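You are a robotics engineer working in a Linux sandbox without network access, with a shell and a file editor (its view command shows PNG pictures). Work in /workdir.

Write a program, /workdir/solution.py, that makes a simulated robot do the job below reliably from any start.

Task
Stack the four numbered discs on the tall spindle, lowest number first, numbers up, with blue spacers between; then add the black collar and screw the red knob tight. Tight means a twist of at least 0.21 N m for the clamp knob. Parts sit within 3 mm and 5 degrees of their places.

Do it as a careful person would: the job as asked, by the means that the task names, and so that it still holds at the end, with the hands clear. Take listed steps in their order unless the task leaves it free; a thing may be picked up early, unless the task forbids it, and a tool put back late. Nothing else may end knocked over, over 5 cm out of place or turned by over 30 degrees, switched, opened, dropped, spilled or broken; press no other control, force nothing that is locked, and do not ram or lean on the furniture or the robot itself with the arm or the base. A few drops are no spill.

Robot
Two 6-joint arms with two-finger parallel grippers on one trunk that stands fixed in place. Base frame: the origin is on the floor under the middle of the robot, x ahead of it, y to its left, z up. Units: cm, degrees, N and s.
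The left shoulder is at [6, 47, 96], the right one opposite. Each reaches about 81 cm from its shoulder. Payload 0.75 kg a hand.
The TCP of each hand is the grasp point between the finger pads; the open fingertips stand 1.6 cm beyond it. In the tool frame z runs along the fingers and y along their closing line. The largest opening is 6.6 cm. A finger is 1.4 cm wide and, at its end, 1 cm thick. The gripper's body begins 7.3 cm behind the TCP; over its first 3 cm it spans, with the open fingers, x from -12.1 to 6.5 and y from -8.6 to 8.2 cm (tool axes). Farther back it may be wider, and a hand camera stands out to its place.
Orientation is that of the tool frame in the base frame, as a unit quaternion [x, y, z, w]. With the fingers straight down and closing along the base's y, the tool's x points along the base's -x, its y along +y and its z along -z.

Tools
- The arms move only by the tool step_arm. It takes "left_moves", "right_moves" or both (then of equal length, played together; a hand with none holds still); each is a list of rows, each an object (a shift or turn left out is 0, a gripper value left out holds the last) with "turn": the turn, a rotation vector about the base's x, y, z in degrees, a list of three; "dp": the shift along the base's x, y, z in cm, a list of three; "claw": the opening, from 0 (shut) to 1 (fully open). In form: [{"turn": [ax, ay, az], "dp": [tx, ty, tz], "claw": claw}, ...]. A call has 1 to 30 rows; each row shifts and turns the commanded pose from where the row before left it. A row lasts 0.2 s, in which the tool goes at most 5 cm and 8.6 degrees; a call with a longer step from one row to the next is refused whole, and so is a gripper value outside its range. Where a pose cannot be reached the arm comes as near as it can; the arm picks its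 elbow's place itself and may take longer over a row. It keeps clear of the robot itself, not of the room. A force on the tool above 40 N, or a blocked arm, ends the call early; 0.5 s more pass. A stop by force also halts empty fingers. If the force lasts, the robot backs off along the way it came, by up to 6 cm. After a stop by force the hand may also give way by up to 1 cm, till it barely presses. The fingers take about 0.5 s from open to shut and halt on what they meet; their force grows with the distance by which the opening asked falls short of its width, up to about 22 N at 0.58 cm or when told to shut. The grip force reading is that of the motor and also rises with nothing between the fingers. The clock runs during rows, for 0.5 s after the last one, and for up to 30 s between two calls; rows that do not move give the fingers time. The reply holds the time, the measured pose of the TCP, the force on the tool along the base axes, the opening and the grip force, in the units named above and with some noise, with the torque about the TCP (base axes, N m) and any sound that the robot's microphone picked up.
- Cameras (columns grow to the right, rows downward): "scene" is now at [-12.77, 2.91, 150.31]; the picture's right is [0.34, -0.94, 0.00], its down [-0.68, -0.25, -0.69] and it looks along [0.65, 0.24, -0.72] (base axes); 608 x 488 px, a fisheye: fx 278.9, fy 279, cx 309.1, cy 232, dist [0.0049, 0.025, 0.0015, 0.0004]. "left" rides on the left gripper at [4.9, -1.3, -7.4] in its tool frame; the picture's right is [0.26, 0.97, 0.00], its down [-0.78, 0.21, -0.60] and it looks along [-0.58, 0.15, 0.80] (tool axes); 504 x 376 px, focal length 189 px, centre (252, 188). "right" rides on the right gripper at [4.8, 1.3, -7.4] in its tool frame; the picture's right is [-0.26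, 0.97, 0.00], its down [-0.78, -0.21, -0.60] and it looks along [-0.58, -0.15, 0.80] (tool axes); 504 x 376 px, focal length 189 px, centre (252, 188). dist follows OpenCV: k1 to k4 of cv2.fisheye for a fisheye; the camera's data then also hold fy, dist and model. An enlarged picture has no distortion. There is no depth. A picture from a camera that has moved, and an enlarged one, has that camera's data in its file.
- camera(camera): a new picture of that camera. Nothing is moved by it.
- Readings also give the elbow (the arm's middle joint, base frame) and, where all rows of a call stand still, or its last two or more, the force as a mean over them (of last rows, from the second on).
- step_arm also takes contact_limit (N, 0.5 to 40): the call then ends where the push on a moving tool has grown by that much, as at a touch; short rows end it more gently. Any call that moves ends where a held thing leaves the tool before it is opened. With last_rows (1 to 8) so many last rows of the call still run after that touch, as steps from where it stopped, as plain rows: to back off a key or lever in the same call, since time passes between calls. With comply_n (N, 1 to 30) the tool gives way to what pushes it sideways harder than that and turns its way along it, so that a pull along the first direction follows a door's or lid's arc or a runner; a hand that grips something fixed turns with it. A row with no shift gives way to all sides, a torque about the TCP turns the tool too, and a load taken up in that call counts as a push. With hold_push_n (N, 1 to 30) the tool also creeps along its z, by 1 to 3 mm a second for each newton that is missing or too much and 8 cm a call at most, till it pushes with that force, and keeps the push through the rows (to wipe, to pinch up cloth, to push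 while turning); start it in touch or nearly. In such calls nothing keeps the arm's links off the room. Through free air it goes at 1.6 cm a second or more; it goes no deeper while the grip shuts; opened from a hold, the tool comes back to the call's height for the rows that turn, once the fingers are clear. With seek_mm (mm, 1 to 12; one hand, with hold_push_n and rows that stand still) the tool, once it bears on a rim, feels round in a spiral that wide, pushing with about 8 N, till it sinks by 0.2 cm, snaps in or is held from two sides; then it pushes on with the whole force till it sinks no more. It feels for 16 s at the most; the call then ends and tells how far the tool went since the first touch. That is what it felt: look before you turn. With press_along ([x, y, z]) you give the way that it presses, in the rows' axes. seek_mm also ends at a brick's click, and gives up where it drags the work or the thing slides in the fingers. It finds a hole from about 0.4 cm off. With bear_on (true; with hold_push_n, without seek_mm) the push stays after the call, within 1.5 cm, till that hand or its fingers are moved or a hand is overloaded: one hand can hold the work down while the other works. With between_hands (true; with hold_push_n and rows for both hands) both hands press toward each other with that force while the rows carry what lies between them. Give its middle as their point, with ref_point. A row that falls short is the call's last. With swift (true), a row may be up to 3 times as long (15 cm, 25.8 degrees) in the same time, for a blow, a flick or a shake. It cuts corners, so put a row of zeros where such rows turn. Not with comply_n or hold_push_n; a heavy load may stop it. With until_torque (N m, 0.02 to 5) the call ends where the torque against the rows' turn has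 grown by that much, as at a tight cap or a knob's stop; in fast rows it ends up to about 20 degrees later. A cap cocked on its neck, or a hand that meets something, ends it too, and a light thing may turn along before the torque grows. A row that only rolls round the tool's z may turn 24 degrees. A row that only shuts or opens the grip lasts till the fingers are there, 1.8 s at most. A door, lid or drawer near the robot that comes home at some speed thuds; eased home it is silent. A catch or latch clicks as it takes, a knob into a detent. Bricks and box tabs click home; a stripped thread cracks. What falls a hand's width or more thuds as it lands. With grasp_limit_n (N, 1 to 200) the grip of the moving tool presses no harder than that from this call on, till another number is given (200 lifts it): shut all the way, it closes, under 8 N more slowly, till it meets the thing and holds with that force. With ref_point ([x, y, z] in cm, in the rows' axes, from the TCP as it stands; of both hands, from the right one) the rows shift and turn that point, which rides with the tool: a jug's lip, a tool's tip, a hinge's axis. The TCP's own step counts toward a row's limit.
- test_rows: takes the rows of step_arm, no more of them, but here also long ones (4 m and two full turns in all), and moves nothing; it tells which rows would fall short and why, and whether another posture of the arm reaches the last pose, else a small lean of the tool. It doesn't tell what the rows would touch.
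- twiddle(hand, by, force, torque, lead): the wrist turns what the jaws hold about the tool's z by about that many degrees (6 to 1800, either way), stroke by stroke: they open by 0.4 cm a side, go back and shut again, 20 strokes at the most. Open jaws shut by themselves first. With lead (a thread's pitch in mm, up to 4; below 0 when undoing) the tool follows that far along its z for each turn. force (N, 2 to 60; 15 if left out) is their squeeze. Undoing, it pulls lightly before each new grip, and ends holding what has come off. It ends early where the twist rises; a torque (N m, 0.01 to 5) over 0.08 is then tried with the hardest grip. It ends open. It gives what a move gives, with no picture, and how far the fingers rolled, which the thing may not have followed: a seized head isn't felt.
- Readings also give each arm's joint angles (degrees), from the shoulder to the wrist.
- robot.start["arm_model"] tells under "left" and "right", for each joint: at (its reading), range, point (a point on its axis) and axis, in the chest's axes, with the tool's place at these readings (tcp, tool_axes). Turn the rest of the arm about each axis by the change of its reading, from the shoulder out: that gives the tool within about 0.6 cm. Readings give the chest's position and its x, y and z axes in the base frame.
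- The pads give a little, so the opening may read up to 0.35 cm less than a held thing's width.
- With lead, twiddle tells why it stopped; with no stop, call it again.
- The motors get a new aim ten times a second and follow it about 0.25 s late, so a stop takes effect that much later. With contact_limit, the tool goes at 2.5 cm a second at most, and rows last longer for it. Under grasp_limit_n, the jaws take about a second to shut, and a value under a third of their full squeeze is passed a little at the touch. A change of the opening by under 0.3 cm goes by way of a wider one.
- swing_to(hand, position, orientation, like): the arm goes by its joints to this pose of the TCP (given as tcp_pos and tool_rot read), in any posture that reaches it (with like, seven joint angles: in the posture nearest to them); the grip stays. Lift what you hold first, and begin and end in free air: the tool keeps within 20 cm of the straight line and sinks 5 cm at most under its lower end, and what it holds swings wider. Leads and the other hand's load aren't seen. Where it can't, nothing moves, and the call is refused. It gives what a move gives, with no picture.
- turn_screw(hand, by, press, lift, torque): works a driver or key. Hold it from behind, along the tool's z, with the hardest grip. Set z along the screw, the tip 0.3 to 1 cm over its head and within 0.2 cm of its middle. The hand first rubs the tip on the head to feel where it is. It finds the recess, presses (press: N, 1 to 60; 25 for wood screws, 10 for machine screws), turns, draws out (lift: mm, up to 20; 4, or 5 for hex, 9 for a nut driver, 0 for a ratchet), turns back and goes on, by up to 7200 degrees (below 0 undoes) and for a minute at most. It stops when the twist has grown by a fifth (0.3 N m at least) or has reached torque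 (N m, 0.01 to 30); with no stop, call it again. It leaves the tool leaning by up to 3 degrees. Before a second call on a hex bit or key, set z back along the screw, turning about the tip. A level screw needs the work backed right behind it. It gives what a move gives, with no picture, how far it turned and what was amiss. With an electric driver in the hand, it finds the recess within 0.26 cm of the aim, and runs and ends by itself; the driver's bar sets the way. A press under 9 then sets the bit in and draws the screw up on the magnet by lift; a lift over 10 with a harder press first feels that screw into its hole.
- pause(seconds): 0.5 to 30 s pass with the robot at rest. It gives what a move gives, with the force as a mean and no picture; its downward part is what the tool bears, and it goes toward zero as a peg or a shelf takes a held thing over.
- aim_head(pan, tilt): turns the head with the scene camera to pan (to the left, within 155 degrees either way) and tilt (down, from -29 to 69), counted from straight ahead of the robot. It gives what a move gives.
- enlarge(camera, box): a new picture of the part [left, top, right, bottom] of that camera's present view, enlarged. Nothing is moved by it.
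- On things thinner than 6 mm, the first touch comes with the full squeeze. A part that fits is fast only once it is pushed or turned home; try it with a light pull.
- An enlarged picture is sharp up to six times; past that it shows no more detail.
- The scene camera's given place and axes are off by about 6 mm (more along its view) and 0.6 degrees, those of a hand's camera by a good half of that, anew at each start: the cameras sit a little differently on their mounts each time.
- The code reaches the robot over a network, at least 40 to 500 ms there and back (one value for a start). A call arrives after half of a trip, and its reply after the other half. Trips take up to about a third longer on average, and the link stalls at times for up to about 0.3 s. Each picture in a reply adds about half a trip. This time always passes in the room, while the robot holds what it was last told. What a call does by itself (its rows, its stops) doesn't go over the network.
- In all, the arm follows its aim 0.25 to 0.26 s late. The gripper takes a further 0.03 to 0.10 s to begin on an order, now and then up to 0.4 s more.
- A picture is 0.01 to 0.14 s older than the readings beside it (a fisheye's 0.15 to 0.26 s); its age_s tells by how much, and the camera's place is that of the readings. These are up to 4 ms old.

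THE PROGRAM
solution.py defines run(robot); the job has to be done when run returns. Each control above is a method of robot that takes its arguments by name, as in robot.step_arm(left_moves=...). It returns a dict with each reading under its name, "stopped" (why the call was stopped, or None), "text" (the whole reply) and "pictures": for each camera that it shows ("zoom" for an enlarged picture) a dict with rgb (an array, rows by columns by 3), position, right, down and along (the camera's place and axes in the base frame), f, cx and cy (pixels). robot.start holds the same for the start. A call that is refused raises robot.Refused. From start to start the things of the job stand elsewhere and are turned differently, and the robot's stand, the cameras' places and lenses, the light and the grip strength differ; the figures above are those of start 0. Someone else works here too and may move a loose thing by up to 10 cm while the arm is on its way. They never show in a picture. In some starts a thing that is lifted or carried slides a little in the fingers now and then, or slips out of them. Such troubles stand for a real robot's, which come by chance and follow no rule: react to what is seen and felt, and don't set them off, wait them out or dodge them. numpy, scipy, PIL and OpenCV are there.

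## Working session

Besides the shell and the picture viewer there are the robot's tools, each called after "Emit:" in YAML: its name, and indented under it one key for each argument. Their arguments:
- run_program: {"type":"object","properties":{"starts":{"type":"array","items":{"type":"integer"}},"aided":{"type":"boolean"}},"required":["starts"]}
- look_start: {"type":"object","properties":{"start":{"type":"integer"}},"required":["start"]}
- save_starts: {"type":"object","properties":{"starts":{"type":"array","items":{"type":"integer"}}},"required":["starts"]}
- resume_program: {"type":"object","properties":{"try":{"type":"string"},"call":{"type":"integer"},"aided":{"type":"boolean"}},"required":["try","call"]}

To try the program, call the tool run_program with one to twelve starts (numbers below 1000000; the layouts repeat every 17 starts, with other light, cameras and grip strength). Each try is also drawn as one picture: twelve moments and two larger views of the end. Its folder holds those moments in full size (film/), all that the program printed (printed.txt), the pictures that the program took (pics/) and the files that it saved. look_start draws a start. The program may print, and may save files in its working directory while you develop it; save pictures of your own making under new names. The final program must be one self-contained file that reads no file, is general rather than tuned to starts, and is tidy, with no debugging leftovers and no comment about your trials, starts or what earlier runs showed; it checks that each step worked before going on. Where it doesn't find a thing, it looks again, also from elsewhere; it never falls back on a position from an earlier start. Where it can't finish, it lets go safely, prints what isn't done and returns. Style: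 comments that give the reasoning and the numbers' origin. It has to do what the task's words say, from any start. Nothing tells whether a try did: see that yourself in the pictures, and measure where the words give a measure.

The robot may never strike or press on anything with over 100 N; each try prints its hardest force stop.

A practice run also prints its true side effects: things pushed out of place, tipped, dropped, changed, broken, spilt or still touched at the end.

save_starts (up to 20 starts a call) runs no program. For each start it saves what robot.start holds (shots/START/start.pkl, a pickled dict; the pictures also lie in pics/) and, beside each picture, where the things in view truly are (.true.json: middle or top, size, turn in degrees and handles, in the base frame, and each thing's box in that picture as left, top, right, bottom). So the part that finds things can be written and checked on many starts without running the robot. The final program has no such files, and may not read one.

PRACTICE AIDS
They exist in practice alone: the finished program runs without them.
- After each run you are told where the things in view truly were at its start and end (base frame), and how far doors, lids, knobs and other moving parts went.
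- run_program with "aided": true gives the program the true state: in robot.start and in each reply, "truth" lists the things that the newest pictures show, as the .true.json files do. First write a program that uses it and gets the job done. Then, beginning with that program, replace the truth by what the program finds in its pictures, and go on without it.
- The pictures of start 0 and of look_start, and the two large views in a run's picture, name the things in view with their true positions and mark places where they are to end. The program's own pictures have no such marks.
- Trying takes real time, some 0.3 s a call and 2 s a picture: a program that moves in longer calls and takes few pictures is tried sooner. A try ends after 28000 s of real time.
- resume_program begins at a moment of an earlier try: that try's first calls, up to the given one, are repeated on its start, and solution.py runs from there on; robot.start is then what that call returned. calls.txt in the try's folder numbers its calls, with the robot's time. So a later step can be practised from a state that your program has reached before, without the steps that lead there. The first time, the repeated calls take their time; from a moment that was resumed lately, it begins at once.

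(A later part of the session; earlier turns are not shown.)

```bash
cd /workdir && cat src/c_room.py src/d_see.py
```

```text
# ---------------------------------------------------------------- the bench and what stands on it

# The fixture's dimensions, measured in pictures. Places count from the foot of the spindle, on the table.
TABLE = 80.0
SLOTS, SLOT, TABLE_END = np.arange(-7.48, 13, 5), 0.78, 37.5
PLATE = np.array([3.8, 3.21, 0.6])                 # the spindle's foot: half length, half width, height
POST, POST_TOP, ROD, ROD_TOP = 1.6, 5.5, 0.24, 15.4     # radius and top of the shoulder and of the rod
RACKS = np.array([[x, y, 5.75] for x in (-3.0, 9.0) for y in (13.88, 27.38)])    # the discs' middles
RADIUS = {"disc": 5.25, "spacer": 1.6, "collar": 2.2, "knob": 1.6}
HEIGHT = {"disc": 0.6, "spacer": 1.8, "collar": 1.2, "knob": 2.1}

# The hand as spheres (x, y, z, radius) in tool axes. A finger's y counts from its pad.
FINGER = np.array([[s * x, r, z, r] for s in (-1, 1) for x, z, r in (
    (0.2, 1.1, 0.5), (0.25, 0.3, 0.55), (0.35, -0.6, 0.65), (0.45, -1.6, 0.8), (0.8, -2.8, 1.1), (1.2, -4.5, 1.6),
    (1.2, -6.2, 1.6))])
BODY = np.array([[x, y, -8.9, 1.7] for x in (-0.9, 0.9) for y in np.linspace(-7.1, 7.1, 9)]            # rail
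                + [[-9.3, 0, -10.7, 3.4], [-5, 0, -12.5, 2.2], [5.2, 0, -8.8, 2.3]]                    # housing, camera
                + [[0, 0, z, 3.2] for z in (-12.5, -16, -20)])                                         # wrist
MARGIN = 4.0        # kept in swings, where the arm trails its aim by up to 2 cm


def block(low, high):
    return np.add(low, high) / 2, np.subtract(high, low) / 2, None


def drum(centre, radius, length, axis=2):
    return centre, np.array([radius, length / 2]), axis


def distance(points, solid):
    """From points to a block or drum; negative inside."""
    centre, half, axis = solid
    d = np.abs(points - centre)
    if axis is not None:
        d = np.stack([np.hypot(d[..., axis - 1], d[..., axis - 2]), d[..., axis]], -1)
    d = d - half
    return np.linalg.norm(np.maximum(d, 0), axis=-1) + np.minimum(d.max(-1), 0)


def hull(solid):
    """Points whose convex hull is the solid."""
    centre, half, axis = solid
    if axis is None:
        return centre + half * grid([-1, 1], [-1, 1], [-1, 1])
    along = np.eye(3)[axis]
    return np.vstack([circle(centre + s * half[1] * along, along, half[0], 20)[0] for s in (-1, 1)])


def spheres(arm, q, width, loaded=True):
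    """Spheres that cover the arm in that posture (the fingers' come first), and what it holds."""
    p, R, elbow = arm.true(q)
    finger = FINGER + [0, width / 2, 0, 0]
    hand = np.vstack([finger, finger * [1, -1, 1, 1], BODY] + ([arm.held.balls()] if loaded and arm.held else []))
    links = np.vstack([np.linspace(p - HAND * R[:, 2], elbow, 7)[1:], np.linspace(elbow, arm.shoulder, 7)[1:4]])
    return np.vstack([np.c_[p + hand[:, :3] @ R.T, hand[:, 3]], np.c_[links, np.full(len(links), 3.5)]])


# A straight path through poses, begun in posture q; gap is its least clearance.
Way = collections.namedtuple("Way", "merit gap q poses")


def best(ways):
    return max(filter(None, ways), key=lambda way: way.merit, default=None)


class Thing:
    def __init__(self, kind, centre, axis=2):
        self.kind, self.centre, self.number = kind, np.array(centre, float), None
        self.axis = axis                            # 0 for a disc that stands on edge in its rack
        self.face = Z if axis == 2 else -X          # the side that is to end on top
        self.place = self.up = None                 # its middle and that side in tool axes, while it is held

    def balls(self):
        """Spheres that cover it while it is held, in tool axes."""
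        radius, ball = RADIUS[self.kind], max(HEIGHT[self.kind] / 2, 1)
        return np.insert(circle(self.place, self.up, radius - 0.8 * ball, int(4 * radius))[0], 3, ball, axis=1)

    def pose(self, centre, bearing):
        """The tool's pose that holds it face up with its middle there, turned about the vertical by the bearing."""
        R = about("z", bearing) @ frame(self.up, [0.3, 0.7, 0.6]).T
        return centre - R @ self.place, R

    def solid(self):
        return drum(self.centre, RADIUS[self.kind], HEIGHT[self.kind], self.axis)

    def __str__(self):
        return self.kind if self.number is None else f"{self.kind} {self.number}"


class Room:
    """Where things are, and how the arms get about between them."""

    def __init__(self, link):
        self.link = link
        self.left, self.right = Arm(link, "left"), Arm(link, "right")
        self.foot = None        # of the spindle
        self.loose = []         # things in the racks or on the table
        self.stack = []         # things on the spindle

    def other(self, arm):
        return self.left if arm is self.right else self.right

    def top(self):
        return self.foot[2] + POST_TOP + sum(HEIGHT[thing.kind] for thing in self.stack)

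    def racks(self):
        """Each rack is a flange with two walls on it."""
        return [block(place - [half, 4.1, 0], place + [half, 4.1, height])
                for place in self.foot + RACKS * [1, 1, 0] for half, height in ((1.9, 0.4), (1.0, 2.8))]

    def spindle(self):
        return [block(self.foot - PLATE * [1, 1, 0], self.foot + PLATE),
                drum(self.foot + Z * POST_TOP / 2, POST, POST_TOP), drum(self.foot + Z * ROD_TOP / 2, ROD, ROD_TOP)]

    def things(self, but=None):
        return [thing.solid() for thing in self.loose + self.stack if thing is not but]

    def furniture(self):
        platform = block([-50, -70, 0], [18, 70, 83.3])     # the robot's own
        if self.foot is None:
            return [platform, block([18, -100, 0], [100, 100, 97]), block([62, -100, 0], [100, 100, 200])]
        # Behind the slotted table stand a laptop and a test rig; the rig's button box lies a little nearer.
        return [platform, block(self.foot + [29, -100, 0], self.foot + [100, 100, 100]),
                block(self.foot + [23, -49, 0], self.foot + [40, -35, 7])] + self.racks() + self.spindle()

    def gaps(self, arm, path, width, working=None):
        """The arm's distance from everything else, for each posture of a path.

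        When it is working on a thing, that thing does not count, nor does what the fingers are meant to come close to.
        """
        balls = np.array([spheres(arm, q, width, not working) for q in path])
        points = balls[..., :3]
        floor = np.min([points[..., 2] - TABLE] + [distance(points, thing.solid()) for thing in self.stack], 0)
        if working:     # heights are known best, so a gap to what lies underneath counts threefold
            floor = 3 * floor - 2 * balls[..., 3]
            floor[:, :2 * len(FINGER)] = np.inf
        solids = self.furniture() + [thing.solid() for thing in self.loose if thing is not working]
        other = self.other(arm)
        theirs = spheres(other, other.joints(), other.width(), not working)
        apart = (cdist(points.reshape(-1, 3), theirs[:, :3]) - theirs[:, 3]).min(1).reshape(floor.shape)
        return (np.min([floor, apart] + [distance(points, solid) for solid in solids], 0) - balls[..., 3]).min(1)

    def way(self, arm, poses, width, working):
        """The best Way to go straight through the poses (TCP, axes), or None."""
        ways = []
        for q in arm.postures(*poses[0]):
            path = [q]
            for pose in poses[1:]:
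                path = path and arm.line(path[-1], *pose, 2.0, before=path[:-1])
            # With the wrist straight, small moves of the tool need large ones of two joints.
            bent = np.abs(np.array(path)[:, 4]).min() if path else 0
            if bent > 12:
                gap = self.gaps(arm, path, width, working).min()
                merit = min(gap, 3) - max(35 - bent, 0) / 20 - np.abs(q - arm.joints()).sum() / 1000
                ways.append(Way(merit - abs(q[3]) / 400, gap, q, poses))
        return best(ways)

    def passable(self, arm, a, b):
        """Whether a swing from posture a to b is clear, and one that swing_to accepts."""
        path = np.linspace(a, b, 3 + int(np.abs(b - a).max() / 4))
        tcp = np.array([arm.forward(q)[0] for q in path])
        chord = np.linspace(tcp[0], tcp[-1], 20)
        if cdist(tcp, chord).min(1).max() > 18 or tcp[:, 2].min() < chord[:, 2].min() - 4:
            return False
        gap = self.gaps(arm, path, arm.width())
        # An end that lies within the margin has to be left briskly.
        ends = [gap[k] - 0.3 + 0.25 * np.linalg.norm(tcp - tcp[k], axis=1) for k in (0, -1)]
        return np.all(gap > np.minimum(MARGIN, np.minimum(*ends)))

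    def routes(self, arm, start, goal):
        """Clear routes as lists of postures: the direct one, then by way of one or two raised postures."""
        if self.passable(arm, start, goal):
            yield [goal]
        vias = start + RANDOM.uniform(size=(150, 1)) * (goal - start) + [0, -12, -3, 0, 0, 0]
        vias = np.clip(vias + RANDOM.normal(size=vias.shape) * [12, 12, 15, 20, 20, 20], LOW, HIGH)
        vias = vias[self.gaps(arm, vias, arm.width()) > MARGIN + 1]
        out, back = [], []
        for via in sorted(vias, key=lambda q: np.linalg.norm(q - start) + np.linalg.norm(q - goal)):
            leaves, arrives = self.passable(arm, start, via), self.passable(arm, via, goal)
            if leaves and arrives:
                yield [via, goal]
            out += [via] * int(leaves)
            back += [via] * int(arrives)
        for a, b in itertools.islice(itertools.product(out[:15], back[:15]), 200):
            if self.passable(arm, a, b):
                yield [a, b, goal]

    def travel(self, arm, goal):
        arm.leave()
        for _ in range(4):
            start = arm.joints()
            for route in self.routes(arm, start, goal):
                try:
                    for q in route:
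                        arm.check(arm.swing_to(q))
                    return
                except self.link.robot.Refused:
                    if np.abs(arm.joints() - start).max() > 1:
                        break
        raise Trouble(f"the {arm.name} arm finds no clear way")

    def park(self, arm):
        """Upright beside its shoulder, where it hides nothing from the scene camera."""
        goal = np.array([0.0, -50, 120, 0, 100, 0])
        if np.abs(arm.joints() - goal).max() > 5:
            self.travel(arm, goal)


# ---------------------------------------------------------------- seeing

# The scene camera's stated errors: 0.6 degrees, and 0.6 cm or somewhat more.
SCENE_SPREAD = np.diag([0.7] * 3 + [0.8] * 3)
# Measured in enlargements. Heights from a thing's middle: of the ends of its widest part, and of its bore's mouth.
RIMS = {"disc": (-0.25, 0.25), "spacer": (-0.85, 0.85), "collar": (-0.55, 0.55), "knob": (-0.27, 0.62)}
BORES, BORE = {"disc": 0.3, "collar": 0.5}, 0.28
LABEL = 3.55        # the number's height above a racked disc's middle
FONTS = cv2.FONT_HERSHEY_SIMPLEX, cv2.FONT_HERSHEY_COMPLEX      # without and with serifs
DEBUG=0; LAST=[]


def fingers(p, R, width, margin):
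    """Corner points of the two wedge-shaped fingers."""
    corners = np.array([[x * (half + margin), width / 2 + y, z] for x in (-1, 1)
                        for half, thick, z in ((0.47, 0.2, 1.6 + margin), (2.7, 3.2, -4.5), (2.7, 3.2, -7))
                        for y in (-margin, thick + margin)])
    return [p + corners * [1, s, 1] @ R.T for s in (-1, 1)]


def slot_score(view, room, blur):
    """A function that rates camera corrections: dark lines where the slots show, and none where they are covered."""
    points = room.foot + grid(SLOTS, np.arange(-45, TABLE_END + 8, 1.2), [0])
    points = points[np.abs(view.ray(view.project(points)) @ view.R[:, 2]) > 0.4]
    bare = view.but(tone=np.zeros((2000, 2000), np.float32), centre=np.array([1000, 1000]), f=min(view.f, 600))
    covered = ~bare.without(map(hull, room.racks() + room.spindle()[:1])).shows(points)
    weight = np.where(covered | (points[:, 1] > room.foot[1] + TABLE_END), -1.5, 1)
    weight *= bare.without(map(hull, room.things() + room.spindle()[1:])).shows(points)
    points, weight = points[weight != 0].astype(np.float32), weight[weight != 0]
    pixels = view.scale(room.foot + [0, 10, 0])
    size = 2 * int(max(1.2 * pixels, 9)) + 1
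    dark = cv2.morphologyEx(view.whole, cv2.MORPH_BLACKHAT, cv2.getStructuringElement(cv2.MORPH_ELLIPSE, (size, size)))
    dark = cv2.GaussianBlur(np.minimum(dark / 0.3, 1), (0, 0), blur) - 0.3 + 0 * view.tone

    def score(by):
        q = (points - (view.C + by[:, None, 3:]).astype(np.float32)) @ (rot(by[:, :3]) @ view.R).astype(np.float32)
        return np.nan_to_num(sample(dark, view.centre + view.f * q[..., :2] / np.maximum(q[..., 2:], 1e-3))) @ weight
    return score


def landmarks(view, room):
    """The fixture's edges that the view should show, as (points, tangents, sign): slots first."""
    foot, ys = room.foot, (-45, TABLE_END - 1)
    slots = join(*[segment(foot + [x - s * SLOT / 2, ys[s < 0], 0], foot + [x - s * SLOT / 2, ys[s > 0], 0], 80)
                   for x in SLOTS for s in (1, -1)])
    # The foot's straight sides, anticlockwise, short of its round corners.
    plate = join(*[segment(foot + PLATE * [a + 0.75 * b, b - 0.75 * a, 1], foot + PLATE * [a - 0.75 * b, b + 0.75 * a, 1], 14)
                   for a, b in ((1, 0), (0, 1), (-1, 0), (0, -1))])
    end = join(*[segment(foot + [x + 1, TABLE_END, 0], foot + [x + 4, TABLE_END, 0], 6) for x in SLOTS[:-1]])
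    things = room.things() + room.racks()
    curves = [(slots, -1, things + room.spindle()), (plate, -1, things + room.spindle()[1:]), (end, 0, things)]
    for disc in room.loose:
        if disc.kind == "disc" and disc.axis == 0:
            out = X * np.sign(view.C[0] - disc.centre[0])
            points, tangents = circle(disc.centre + out * HEIGHT["disc"] / 2, out, RADIUS["disc"] - 0.08)
            free = points[:, 2] > foot[2] + 3.5
            nearer = [s for s in room.things(disc) if np.linalg.norm(s[0] - view.C) < np.linalg.norm(disc.centre - view.C)]
            if unit(view.C - disc.centre) @ out > 0.2:      # seen edge-on, face and rim run together
                curves.append(((points[free], tangents[free]), 1, nearer))
    seen = []
    for (points, tangents), sign, solids in curves:
        keep = view.without(map(hull, solids)).shows(points) & (view.f / np.linalg.norm(points - view.C, axis=1) > 3.5)
        seen.append((points[keep], tangents[keep], sign))
    return seen


def locate(view, room, spread):
    """The camera's correction against the fixture (a Fit), or None if the picture does not bear it out."""
    start = None
    if np.linalg.norm(spread[:3]) > 0.8:
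        start = search([slot_score(view, room, blur) for blur in (4, 3, 2, 1.5, 1.5, 1.5)], spread)
    curves = landmarks(view if start is None else view.moved(start), room)
    fit = fit_edges(lambda by: [(view.moved(by), *curve) for curve in curves], spread, (5, 3, 2), start)
    wanted = np.array([len(points) for points, _, _ in curves])
    # Slots alone would fit just as well one slot over, or anywhere along them.
    if fit.hits[0] > max(0.55 * wanted[0], 40) and fit.hits[1:].sum() > max(0.35 * wanted[1:].sum(), 10):
        return fit
    return None


def find_shift(view, room):
    """How far the fixture stands from where the room has it, to a centimetre: its lines are slid over the picture."""
    shifts = grid(np.arange(-14, 14, 0.25), np.arange(-22, 22, 0.5), [0])
    score = slot_score(view, room, 1.5)(np.c_[0 * shifts, -shifts])
    for points, tangents, sign in landmarks(view, room)[1:]:
        score += sign * np.clip(view.contrast(points + shifts[:, None], tangents, 3), -0.3, 0.3).sum(1) / 0.3
    return shifts[score.argmax()]


def tinted(view, kind):
    """The picture in a tone in which that kind of thing is dark."""
    if kind in ("disc", "collar"):
        return view
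    red, green, blue = np.log(cv2.GaussianBlur(view.rgb, (0, 0), 0.8) + 20).transpose(2, 0, 1)
    return view.but(tone=(red - blue if kind == "spacer" else green - red) + 0 * view.tone)


def outline(view, kind, centre, face, n):
    """The edges of a thing as (points, tangents, sign), for one middle or many; face is its side toward the camera."""
    out, tangents = circle(np.zeros(3), face, 1, n)
    rim = centre[..., None, :] + RADIUS[kind] * out
    wall = ((view.C - rim) * out).sum(-1, keepdims=True) > 0        # where its wall shows, the lower rim bounds it
    curves = [(rim + np.where(wall, *RIMS[kind]) * face, tangents, int(kind != "disc"))]    # steel mirrors: any tone
    if kind in BORES:       # these two have no colour, but a black bore
        points, tangents = circle(BORES[kind] * face, face, BORE, n // 3)
        curves.append((centre[..., None, :] + points, tangents, 1))
    return curves


def rate(view, kind, centres, face):
    """How well each of these middles suits the picture: 1 for a clear edge all round, near and farther from it."""
    scores = []
    for points, tangents, sign in outline(view, kind, centres, face, 30):
        for width in (0.05, 0.15):
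            rise = view.contrast(points, tangents, max(width * view.scale(centres.mean(0)), 1.5))
            scores.append(np.clip(rise if sign else np.abs(rise), -0.25, 0.25).mean(-1) / 0.25)
    return np.mean(scores, 0)


def measure(view, kind, centres, face, shift, turn=np.eye(3) / 100):
    """The middle and face of a thing, begun from the best of the middles offered; None if it is not there.

    The columns of shift and turn say how far it may be expected to lie from that, and which way.
    """
    view = tinted(view, kind)
    scores = rate(view, kind, centres, face)
    start, pixels = centres[scores.argmax()], view.scale(centres[scores.argmax()])
    fit = fit_edges(lambda by: [(view, *curve) for curve in outline(view, kind, start + by[3:], rot(by[:3]) @ face, 60)],
                    block_diag(turn, shift), np.maximum(pixels * np.array([0.2, 0.1, 0.06]), [3, 2.5, 2]),
                    noise=max(0.4, pixels / 80))
    LAST[:]=scores.max(),*fit.hits
    if scores.max() < 0.45 or fit.hits[0] < 20:
        return None
    return start + fit.x[3:], rot(fit.x[:3]) @ face


def around(centre, axes, reach, step):
    """A grid of places about a centre, spanned by the columns of axes."""
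    return centre + grid(*[np.arange(-reach, reach + 1e-6, step)] * axes.shape[1]) @ axes.T


def standing(view, kind, places):
    """The middles of all things of a kind that stand on any of these places."""
    centres, tint = places + Z * HEIGHT[kind] / 2, tinted(view, kind)
    centres = centres[view.shows(centres + Z * HEIGHT[kind] / 2)]
    if not len(centres):
        return []
    scores, found = rate(tint, kind, centres, Z), []
    while scores.max() > 0.3:
        centre = centres[scores.argmax()]
        seen = measure(view, kind, around(centre, np.eye(3, 2), 0.3, 0.1), Z, np.diag([0.5, 0.5, 0.02]))
        found += [seen[0]] if seen else []
        scores[np.linalg.norm(centres - centre, axis=1) < 1.8 * RADIUS[kind]] = 0
    return found


def glyph(ink):
    """A digit cut to its bounds and brought to one size, with zero mean and unit length."""
    x, y, w, h = cv2.boundingRect((ink > 0.5).astype(np.uint8))
    small = cv2.GaussianBlur(cv2.resize(ink[y:y + h, x:x + w], (16, 24), interpolation=cv2.INTER_AREA), (0, 0), 1)
    return unit((small - small.mean()).ravel())


def read_number(view, disc):
    """The number on a racked disc; None unless all its digits are clear."""
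    across, up = np.meshgrid(np.arange(-2.4, 2.4, 0.025), np.arange(1.8, -1.8, -0.025))
    points = disc.centre - X * HEIGHT["disc"] / 2 - across[..., None] * Y + (LABEL + up[..., None]) * Z
    patch = np.nan_to_num(sample(view.rgb.mean(2), view.project(points))).astype(np.uint8)
    _, white = cv2.threshold(patch, 0, 1, cv2.THRESH_OTSU)
    # Digits are the dark islands of the right height (about 1.2 cm) in the white label.
    _, islands, boxes, _ = cv2.connectedComponentsWithStats(1 - white, connectivity=4)
    digits = [k for k in np.argsort(boxes[:, 0]) if 30 < boxes[k, 3] < 70 and 8 < boxes[k, 2] < 60]
    text = ""
    for k in digits:
        ink, scores = glyph((islands == k).astype(np.float32)), {}
        for digit, font, weight in itertools.product("0123456789", FONTS, (7, 10)):
            model = cv2.putText(np.zeros((110, 110), np.uint8), digit, (20, 85), font, 3, 1, weight)
            scores[digit] = max(scores.get(digit, -1), ink @ glyph(model.astype(np.float32)))
        text += max(scores, key=scores.get) if max(scores.values()) > 0.6 else "?"
    return int(text) if text.isdigit() else None


class Eyes:
    """Takes pictures and gives them their true camera poses."""

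    def __init__(self, room):
        self.room, self.link = room, room.link
        self.correction = np.zeros(6)       # of the scene camera's pose
        start = self.link.robot.start
        self.lenses = dict(start["pictures"])
        self.mounts = {}                    # each hand camera's place and axes in tool axes
        for arm in (room.left, room.right):
            view, (p, R) = View(start["pictures"][arm.name]), arm.read()
            self.mounts[arm.name] = (view.C - p) @ R, R.T @ view.R

    def aim_head(self, pan, tilt):
        self.link.call("aim_head", pan=pan, tilt=tilt)
        self.lenses["scene"] = self.link.call("camera", camera="scene")["pictures"]["scene"]

    def take(self, name, C, R, points):
        """The camera's picture, enlarged to show the points if there are any."""
        if points is None:
            return self.link.call("camera", camera=name)["pictures"][name]
        lens = self.lenses[name]
        d = (points - C) @ R
        r = np.hypot(d[:, 0], d[:, 1]) + 1e-9
        angle = np.arctan2(r, d[:, 2])
        if "dist" in lens:
            off = angle * np.polyval(np.r_[lens["dist"][::-1], 1], angle ** 2)
        else:
            off = np.tan(np.minimum(angle, 1.2))
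        uv = [lens["cx"], lens["cy"]] + lens["f"] * d[:, :2] * (off / r)[:, None]
        size = np.array(lens["rgb"].shape[1::-1])
        half = np.clip(np.ptp(uv, axis=0) / 2, size[0] / 14, size / 2)      # sharpness ends at six times
        middle = np.clip((uv.min(0) + uv.max(0)) / 2, half, size - half)
        box = [int(v) for v in np.r_[middle - half, middle + half]]
        return self.link.call("enlarge", camera=name, box=box)["pictures"]["zoom"]

    def scene(self, points):
        """An enlargement from the scene camera that shows those points."""
        lens = View(self.lenses["scene"]).moved(self.correction)
        return View(self.take("scene", lens.C, lens.R, points)).moved(self.correction)

    def hand(self, arm, points=None):
        """A picture from the arm's camera."""
        (p, R), (place, axes) = arm.read(), self.mounts[arm.name]
        C, axes = arm.camera(arm.joints(), (p + R @ place, R @ axes))
        view = View(self.take(arm.name, C, axes, points))
        C, axes = arm.camera(arm.joints(), (view.C, view.R))
        return view.but(C=C, R=axes, given=(view.C, view.R))

    def sight(self, arm):
        """A picture from an empty hand, which goes into the arm's calibration; None if the fixture does not show."""
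        view, q = self.hand(arm), arm.joints()
        view = view.without(fingers(*arm.pose(), arm.width(), 0.5))
        for _ in range(2):      # the search is a random one
            fit = locate(view, self.room, arm.camera_spread(q, view.given))
            if fit:
                view = view.moved(fit.x)
                arm.calibrate(q, view.given, view.C, view.R, fit.covariance)
                return view
        return None
```

```bash
cd /workdir && cat src/e_find.py src/f_plan.py
```

```text
# ---------------------------------------------------------------- finding things

COUNTS = {"spacer": 3, "collar": 1, "knob": 1}
# The part of the bench that is searched, from the spindle's foot: front edge to laptop, far right to left end.
BENCH = np.array([[-12.5, -50], [26, TABLE_END]])
# (bearing from the shoulder's side, lean, roll) of the calibration views. Rolls part the camera's mounting from the
# joints' errors, and leans part the joints from each other.
LOOKOUTS = [(0, 20, 0), (0, 20, -90), (0, 20, 90), (0, 20, 160), (45, 50, 180), (20, 35, 60), (-35, 50, 0),
            (-60, 45, 90)]


def cube(centre, half):
    return hull(block(centre - half, centre + half))


class Finder:
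    """Keeps the room's picture of where things are in line with what the cameras show."""

    def __init__(self, room):
        self.room, self.eyes = room, Eyes(room)

    def fixture(self):
        """Find the spindle and the racks, correct the scene camera against them, and read the discs' numbers."""
        room, eyes = self.room, self.eyes
        room.loose = []
        for pan, tilt in ((-3, 52), (-12, 46), (8, 58)):    # first at the middle of where the hands can reach
            eyes.aim_head(pan, tilt)
            room.foot = np.array([40.0, -10.0, TABLE])
            room.loose = [Thing("disc", centre, axis=0) for centre in room.foot + RACKS]
            shift = find_shift(eyes.scene(grid([20, 68], [-55, 38], [TABLE])), room)
            room.foot += shift
            for disc in room.loose:
                disc.centre += shift
            fit = locate(eyes.scene(room.foot + grid([-12, 18], [-12, TABLE_END], [0, 12])), room, SCENE_SPREAD)
            if fit:
                eyes.correction = fit.x
                return
        raise Trouble("the spindle and the four racked discs are not to be seen")

    def numbers(self):
        discs = [thing for thing in self.room.loose if thing.kind == "disc"]
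        for disc in discs:
            label = disc.centre + LABEL * Z
            reading = read_number(self.eyes.scene(cube(label, 3)), disc)
            for arm in (self.room.left, self.room.right):
                if reading is None and self.look_from(arm, label, 0, 50, 0):
                    reading = read_number(self.eyes.hand(arm, cube(label, 3)), disc)
                    self.room.park(arm)
            disc.number = reading
        numbers = {disc.number for disc in discs}
        if None in numbers or len(numbers) < len(discs):
            raise Trouble("the discs' numbers cannot be read")
        return sorted(discs, key=lambda disc: disc.number)

    def look_from(self, arm, target, bearing, lean, roll):
        """Point the tool at a target from about 22 cm off, leaning more if need be. False if it cannot be done."""
        bearing = np.degrees(np.arctan2(*(target - arm.shoulder)[1::-1])) + arm.side * bearing
        for more, away in itertools.product((0, 10, 20, 30), (22, 26, 30)):
            R = frame(-Z, heading(bearing + 90)) @ about("y", -lean - more) @ about("z", roll)
            options = [q for q in arm.postures(target - away * R[:, 2], R)
                       if abs(q[4]) > 12 and self.room.gaps(arm, [q], OPEN)[0] > MARGIN]
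            if options:
                with contextlib.suppress(Trouble):
                    self.room.travel(arm, min(options, key=lambda q: np.abs(q - arm.joints()).sum()))
                    return True
        return False

    def calibrate(self, arm, target):
        """Look at the fixture from all round; the pictures also show parts that the discs hide from the head."""
        for lookout in LOOKOUTS * 2:
            if len(arm.sightings) < len(LOOKOUTS) and self.look_from(arm, self.room.foot + target, *lookout):
                self.search(self.eyes.sight(arm), self.missing())
        self.room.park(arm)
        if len(arm.sightings) < 5:
            raise Trouble(f"the {arm.name} camera does not find the fixture")

    def missing(self):
        known = [thing.kind for thing in self.room.loose + self.room.stack]
        return [kind for kind, count in COUNTS.items() if known.count(kind) < count]

    def uncovered(self, view):
        """The picture without the fixture and the discs, whose dark sides and bores could pass for the collar."""
        room = self.room
        discs = [thing.solid() for thing in room.loose + room.stack if thing.kind == "disc" or thing in room.stack]
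        return view.without(map(hull, discs + room.racks() + room.spindle()[:2]))

    def search(self, view, kinds):
        """Add the small parts of these kinds that the picture shows on the bench."""
        if view is None:
            return
        room, view = self.room, self.uncovered(view)
        places = room.foot + grid(*[np.arange(low, high, 0.25) for low, high in BENCH.T], [0])
        places = places[view.f / np.linalg.norm(places - view.C, axis=1) > 4.5]     # pixels to a centimetre
        for kind in kinds:
            for centre in standing(view, kind, places):
                if all(np.linalg.norm(centre - thing.centre) > 2.5 for thing in room.loose):
                    room.loose.append(Thing(kind, centre))

    def survey(self):
        """Find the small parts anew, as they may have been moved. Those hidden from the head are kept for now."""
        room = self.room
        for arm in (room.right, room.left):
            room.park(arm)
        before, room.loose = room.loose, [thing for thing in room.loose if thing.kind == "disc"]
        for y in np.linspace(BENCH[0, 1], BENCH[1, 1] - 35, 3):
            view = self.eyes.scene(room.foot + grid(BENCH[:, 0], [y, y + 35], [0]))
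            self.search(view, COUNTS)
            before = [thing for thing in before if not self.uncovered(view).shows(hull(thing.solid())).all()]
        for thing in before:
            if thing.kind in self.missing():
                room.loose.append(thing)

    def parts(self, kind):
        """The loose parts of a kind; if the head sees none, the hands go looking all over the bench."""
        room = self.room
        self.survey()
        for y, x in itertools.product((20, 2, -16, -36), (-3, 14)):
            if any(thing.kind == kind for thing in room.loose):
                break
            target = room.foot + [x, y, 0]
            arm = room.left if target[1] > 0 else room.right
            room.park(room.other(arm))
            if self.look_from(arm, target, 0, 10, 0):
                self.search(self.eyes.hand(arm).without(fingers(*arm.pose(), arm.width(), 0.5)), [kind])
        parts = [thing for thing in room.loose if thing.kind == kind]
        if not parts:
            raise Trouble(f"no {kind} is to be seen")
        return parts

    def on_table(self, arm, thing):
        """Correct a small part's place with the hand that comes for it."""
        seen = measure(self.eyes.hand(arm, cube(thing.centre, 3)), thing.kind,
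                       around(thing.centre, np.eye(3, 2), 1, 0.07), Z, np.diag([0.5, 0.5, 0.02]))
        if seen is None:
            self.room.loose.remove(thing)
            raise Trouble(f"the {thing} is no longer where it was seen")
        thing.centre = seen[0]

    def in_hand(self, arm):
        """Measure how the thing lies in the fingers now, for it may have slid between the pads."""
        thing, (p, R) = arm.held, arm.pose()
        centre, face = p + R @ thing.place, R @ thing.up
        places = around(centre, R[:, ::2], 1.5, 0.06)
        if thing.kind == "disc":    # its own camera sees it edge-on; its height follows from the pads'
            seen = measure(self.eyes.scene(cube(centre, 4)), "disc", places, face, R * [0.5, 0.01, 0.5])
        else:
            seen = measure(self.eyes.hand(arm, cube(centre, 2.5)), thing.kind, places, face,
                           R * [0.5, 0.1, 0.5], R * [0.1, 1, 0.1])
        if seen:
            thing.place, thing.up = (seen[0] - p) @ R, seen[1] @ R
        return seen is not None

    def height_on_rod(self, kind, low, high):
        """The height of the underside of a thing of that kind on the rod, between these bounds; or None."""
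        for arm in (self.room.right, self.room.left):
            self.room.park(arm)
        centres = np.array([[*self.room.foot[:2], z + HEIGHT[kind] / 2] for z in np.arange(low, high, 0.05)])
        view = self.eyes.scene(np.vstack([cube(centres[0], 4), cube(centres[-1], 4)]))
        seen = measure(view, kind, centres, Z, np.diag([0.04, 0.04, 0.5]))
        return seen and seen[0][2] - HEIGHT[kind] / 2


# ---------------------------------------------------------------- choosing grips and paths

DEEP = 4.2          # TCP to a held disc's middle: the fingertips then stay 1 cm clear of a spacer under it
DISC_OPENING = 3.0
PLAY = 1.4          # by which the fingers open beyond a small part
SEATED = 0.45       # the knob drops this far over the rod's tip before its thread takes
HANDOVER = np.array([33.0, 0, 108])     # in easy reach of both hands, and above everything on the table
BEARINGS = range(0, 360, 15)
# How a small part is gripped: which arm, and the fingers' lean out of the vertical.
Grip = collections.namedtuple("Grip", "arm lean")


def opening(thing):
    return DISC_OPENING if thing.kind == "disc" else 2 * RADIUS[thing.kind] + PLAY


def suppose(thing, lean):
    """Set how a small part will lie in leaning fingers, whose tips end 0.25 cm above its underside."""
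    sine, cosine = np.sin(np.radians(lean)), np.cos(np.radians(lean))
    reach = (HEIGHT[thing.kind] / 2 - 0.25 - 0.5 * abs(sine)) / cosine
    thing.place, thing.up = (1.6 - reach) * Z, sine * X - cosine * Z


def worse(way, by):
    return way and way._replace(merit=way.merit - by)


class Planner:
    def __init__(self, room):
        self.room = room

    def rack_way(self, arm, disc):
        """How to come down on a racked disc's rim. Off its middle, the hand clears a neighbour or the rod better."""
        ways = []
        for lean, side, share in itertools.product(range(0, 66, 5), (1, -1), (1, 0.6, 0.2)):
            R = frame(about("x", -arm.side * lean) @ -Z, side * X)
            p = disc.centre + DEEP * about("x", -arm.side * lean * share) @ Z
            way = self.room.way(arm, [(p + 7 * Z, R), (p, R)], DISC_OPENING, disc)
            ways.append(worse(way, lean / 100 + (1 - share)))
        return best(ways)

    def offer_way(self, disc):
        """Where the left hand holds a disc out, upright, and how it draws back."""
        ways = []
        for lean in (55, 70, 85):
            R = frame(about("x", -lean) @ -Z, -X * np.sign(disc.up[1]))
            p = HANDOVER - R @ disc.place
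            way = self.room.way(self.room.left, [(p, R), (p - 7 * R[:, 2], R)], DISC_OPENING, disc)
            ways.append(worse(way, max(3.4 - p[1] + HANDOVER[1], 0)))      # its fingers well on its own side
        return best(ways)

    def take_way(self, centre, face, disc):
        """How the right hand comes for the other side of that disc."""
        ways = []
        for lean, side in itertools.product((55, 70, 85), (1, -1)):
            toward = about("x", lean) @ -Z
            R = frame(toward - face * (toward @ face), side * face)
            p = centre - DEEP * R[:, 2]
            ways.append(self.room.way(self.room.right, [(p - 8 * R[:, 2], R), (p, R)], DISC_OPENING, disc))
        return best(ways)

    def table_way(self, arm, thing, centre):
        """How to come down on a small part that stands there, or to set it down there."""
        ways = []
        for bearing in BEARINGS:
            p, R = thing.pose(centre, bearing)
            ways.append(self.room.way(arm, [(p - 6 * R[:, 2] + Z, R), (p, R)], opening(thing), thing))
        return best(ways)

    def rod_way(self, arm, thing):
        """How to lower a thing over the rod, as far as the hand can go with it, and to draw the hand away."""
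        room, ways, half = self.room, [], HEIGHT[thing.kind] / 2
        if thing.kind == "disc":
            # The finger under it needs room above the stack, and the hand's rail, 8.6 below the TCP, above the table
            # or a part on it.
            lows = [(max(room.top() + 0.5, TABLE + 9.5 + lift), lift) for lift in (0, 1.5)]
        else:       # the rod's tip must stay short of the palm
            lows = [(max(room.top() + 0.15, TABLE + 7), 0)]
        for (low, lift), bearing in itertools.product(lows, BEARINGS):
            p, R = thing.pose(room.foot * [1, 1, 0] + half * Z, bearing)
            poses = [(p + (TABLE + ROD_TOP + 3) * Z, R), (p + low * Z, R)]
            if thing.kind == "disc":
                back = poses[1][0] - (RADIUS["disc"] + 3.2 - thing.place[2]) * R[:, 2]
                poses += [(back, R), (back + 6 * Z, R)]
            way = room.way(arm, poses, opening(thing), thing)
            hidden = thing.kind == "disc" and R[0, 2] > 0.5      # the arm would come between it and the scene camera
            ways.append(worse(way, lift + hidden))
        return best(ways)

    def grips(self):
        """The grips on a small part, the best liked first: upright fingers, and the arm on the spindle's side."""
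        grips = [Grip(arm, lean) for arm in (self.room.right, self.room.left) for lean in (0, 15, -15, 30, -30, 45, -45)]
        return sorted(grips, key=lambda grip: abs(grip.lean) + 20 * (grip.arm is self.room.left))

    def choose(self, thing, *planners):
        """The grip that gives all these planners a clear way, and the first one's way; else (None, None)."""
        options = []
        for grip in self.grips():
            suppose(thing, grip.lean)
            ways = list(itertools.takewhile(lambda way: way and way.gap > 0.2, (plan(grip.arm) for plan in planners)))
            if len(ways) == len(planners):
                options.append((min(way.gap for way in ways), -len(options), grip, ways[0]))
                if options[-1][0] > 0.8:
                    break
        if not options:
            return None, None
        grip, way = max(options)[2:]
        suppose(thing, grip.lean)
        return grip, way

    def direct(self, thing, centre):
        """The grip and the way to fetch a small part from there and put it straight on the rod."""
        return self.choose(thing, lambda arm: self.table_way(arm, thing, centre), lambda arm: self.rod_way(arm, thing))

    def free_spots(self, thing):
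        """Middles for a thing to stand at, clear of the stack and of all else, near the spindle's right first."""
        room = self.room
        spots = room.foot + grid(np.arange(-8, 15, 3.5), np.arange(-36, 34, 3.5), [HEIGHT[thing.kind] / 2])
        gap = np.min([distance(spots, solid) for solid in room.things(thing) + room.furniture()], 0)
        spots = spots[(gap > RADIUS[thing.kind] + 3.5) & (np.linalg.norm(spots - room.foot, axis=1) > 13)]
        return sorted(spots, key=lambda spot: np.linalg.norm(spot - room.foot - [-4, -14, 0]))

    def stroke(self, knob):
        """The arm, and its postures 6 degrees apart, for the longest clockwise stroke round the knob on the rod.

        Upright fingers only roll. Where the arm is too short for them they lean, and the whole hand goes round.
        """
        room, strokes = self.room, []
        for grip in self.grips():
            suppose(knob, grip.lean)
            poses = [knob.pose(knob.centre, bearing) for bearing in range(720, 0, -6)]
            runs = []
            for pose in poses:
                # Near a straight elbow or wrist the joints' friction would strain the grip.
                for q in (q for q in grip.arm.postures(*pose) if q[2] > 38 and abs(q[4]) > 25 and abs(q[5]) < 150):
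                    going = [run for run in runs if np.abs(run[-1] - q).max() < 10]
                    going[0].append(q) if going else runs.append([q])
            for run in sorted(runs, key=len)[-1:]:
                if room.gaps(grip.arm, run, opening(knob), knob).min() > 1:
                    strokes.append((min(len(run), 25), -len(strokes), grip.arm, run))
            if strokes and max(strokes)[0] >= 15:
                break
        if not strokes or max(strokes)[0] < 6:
            raise Trouble("no arm has room to turn the knob")
        return max(strokes)[2:]
```

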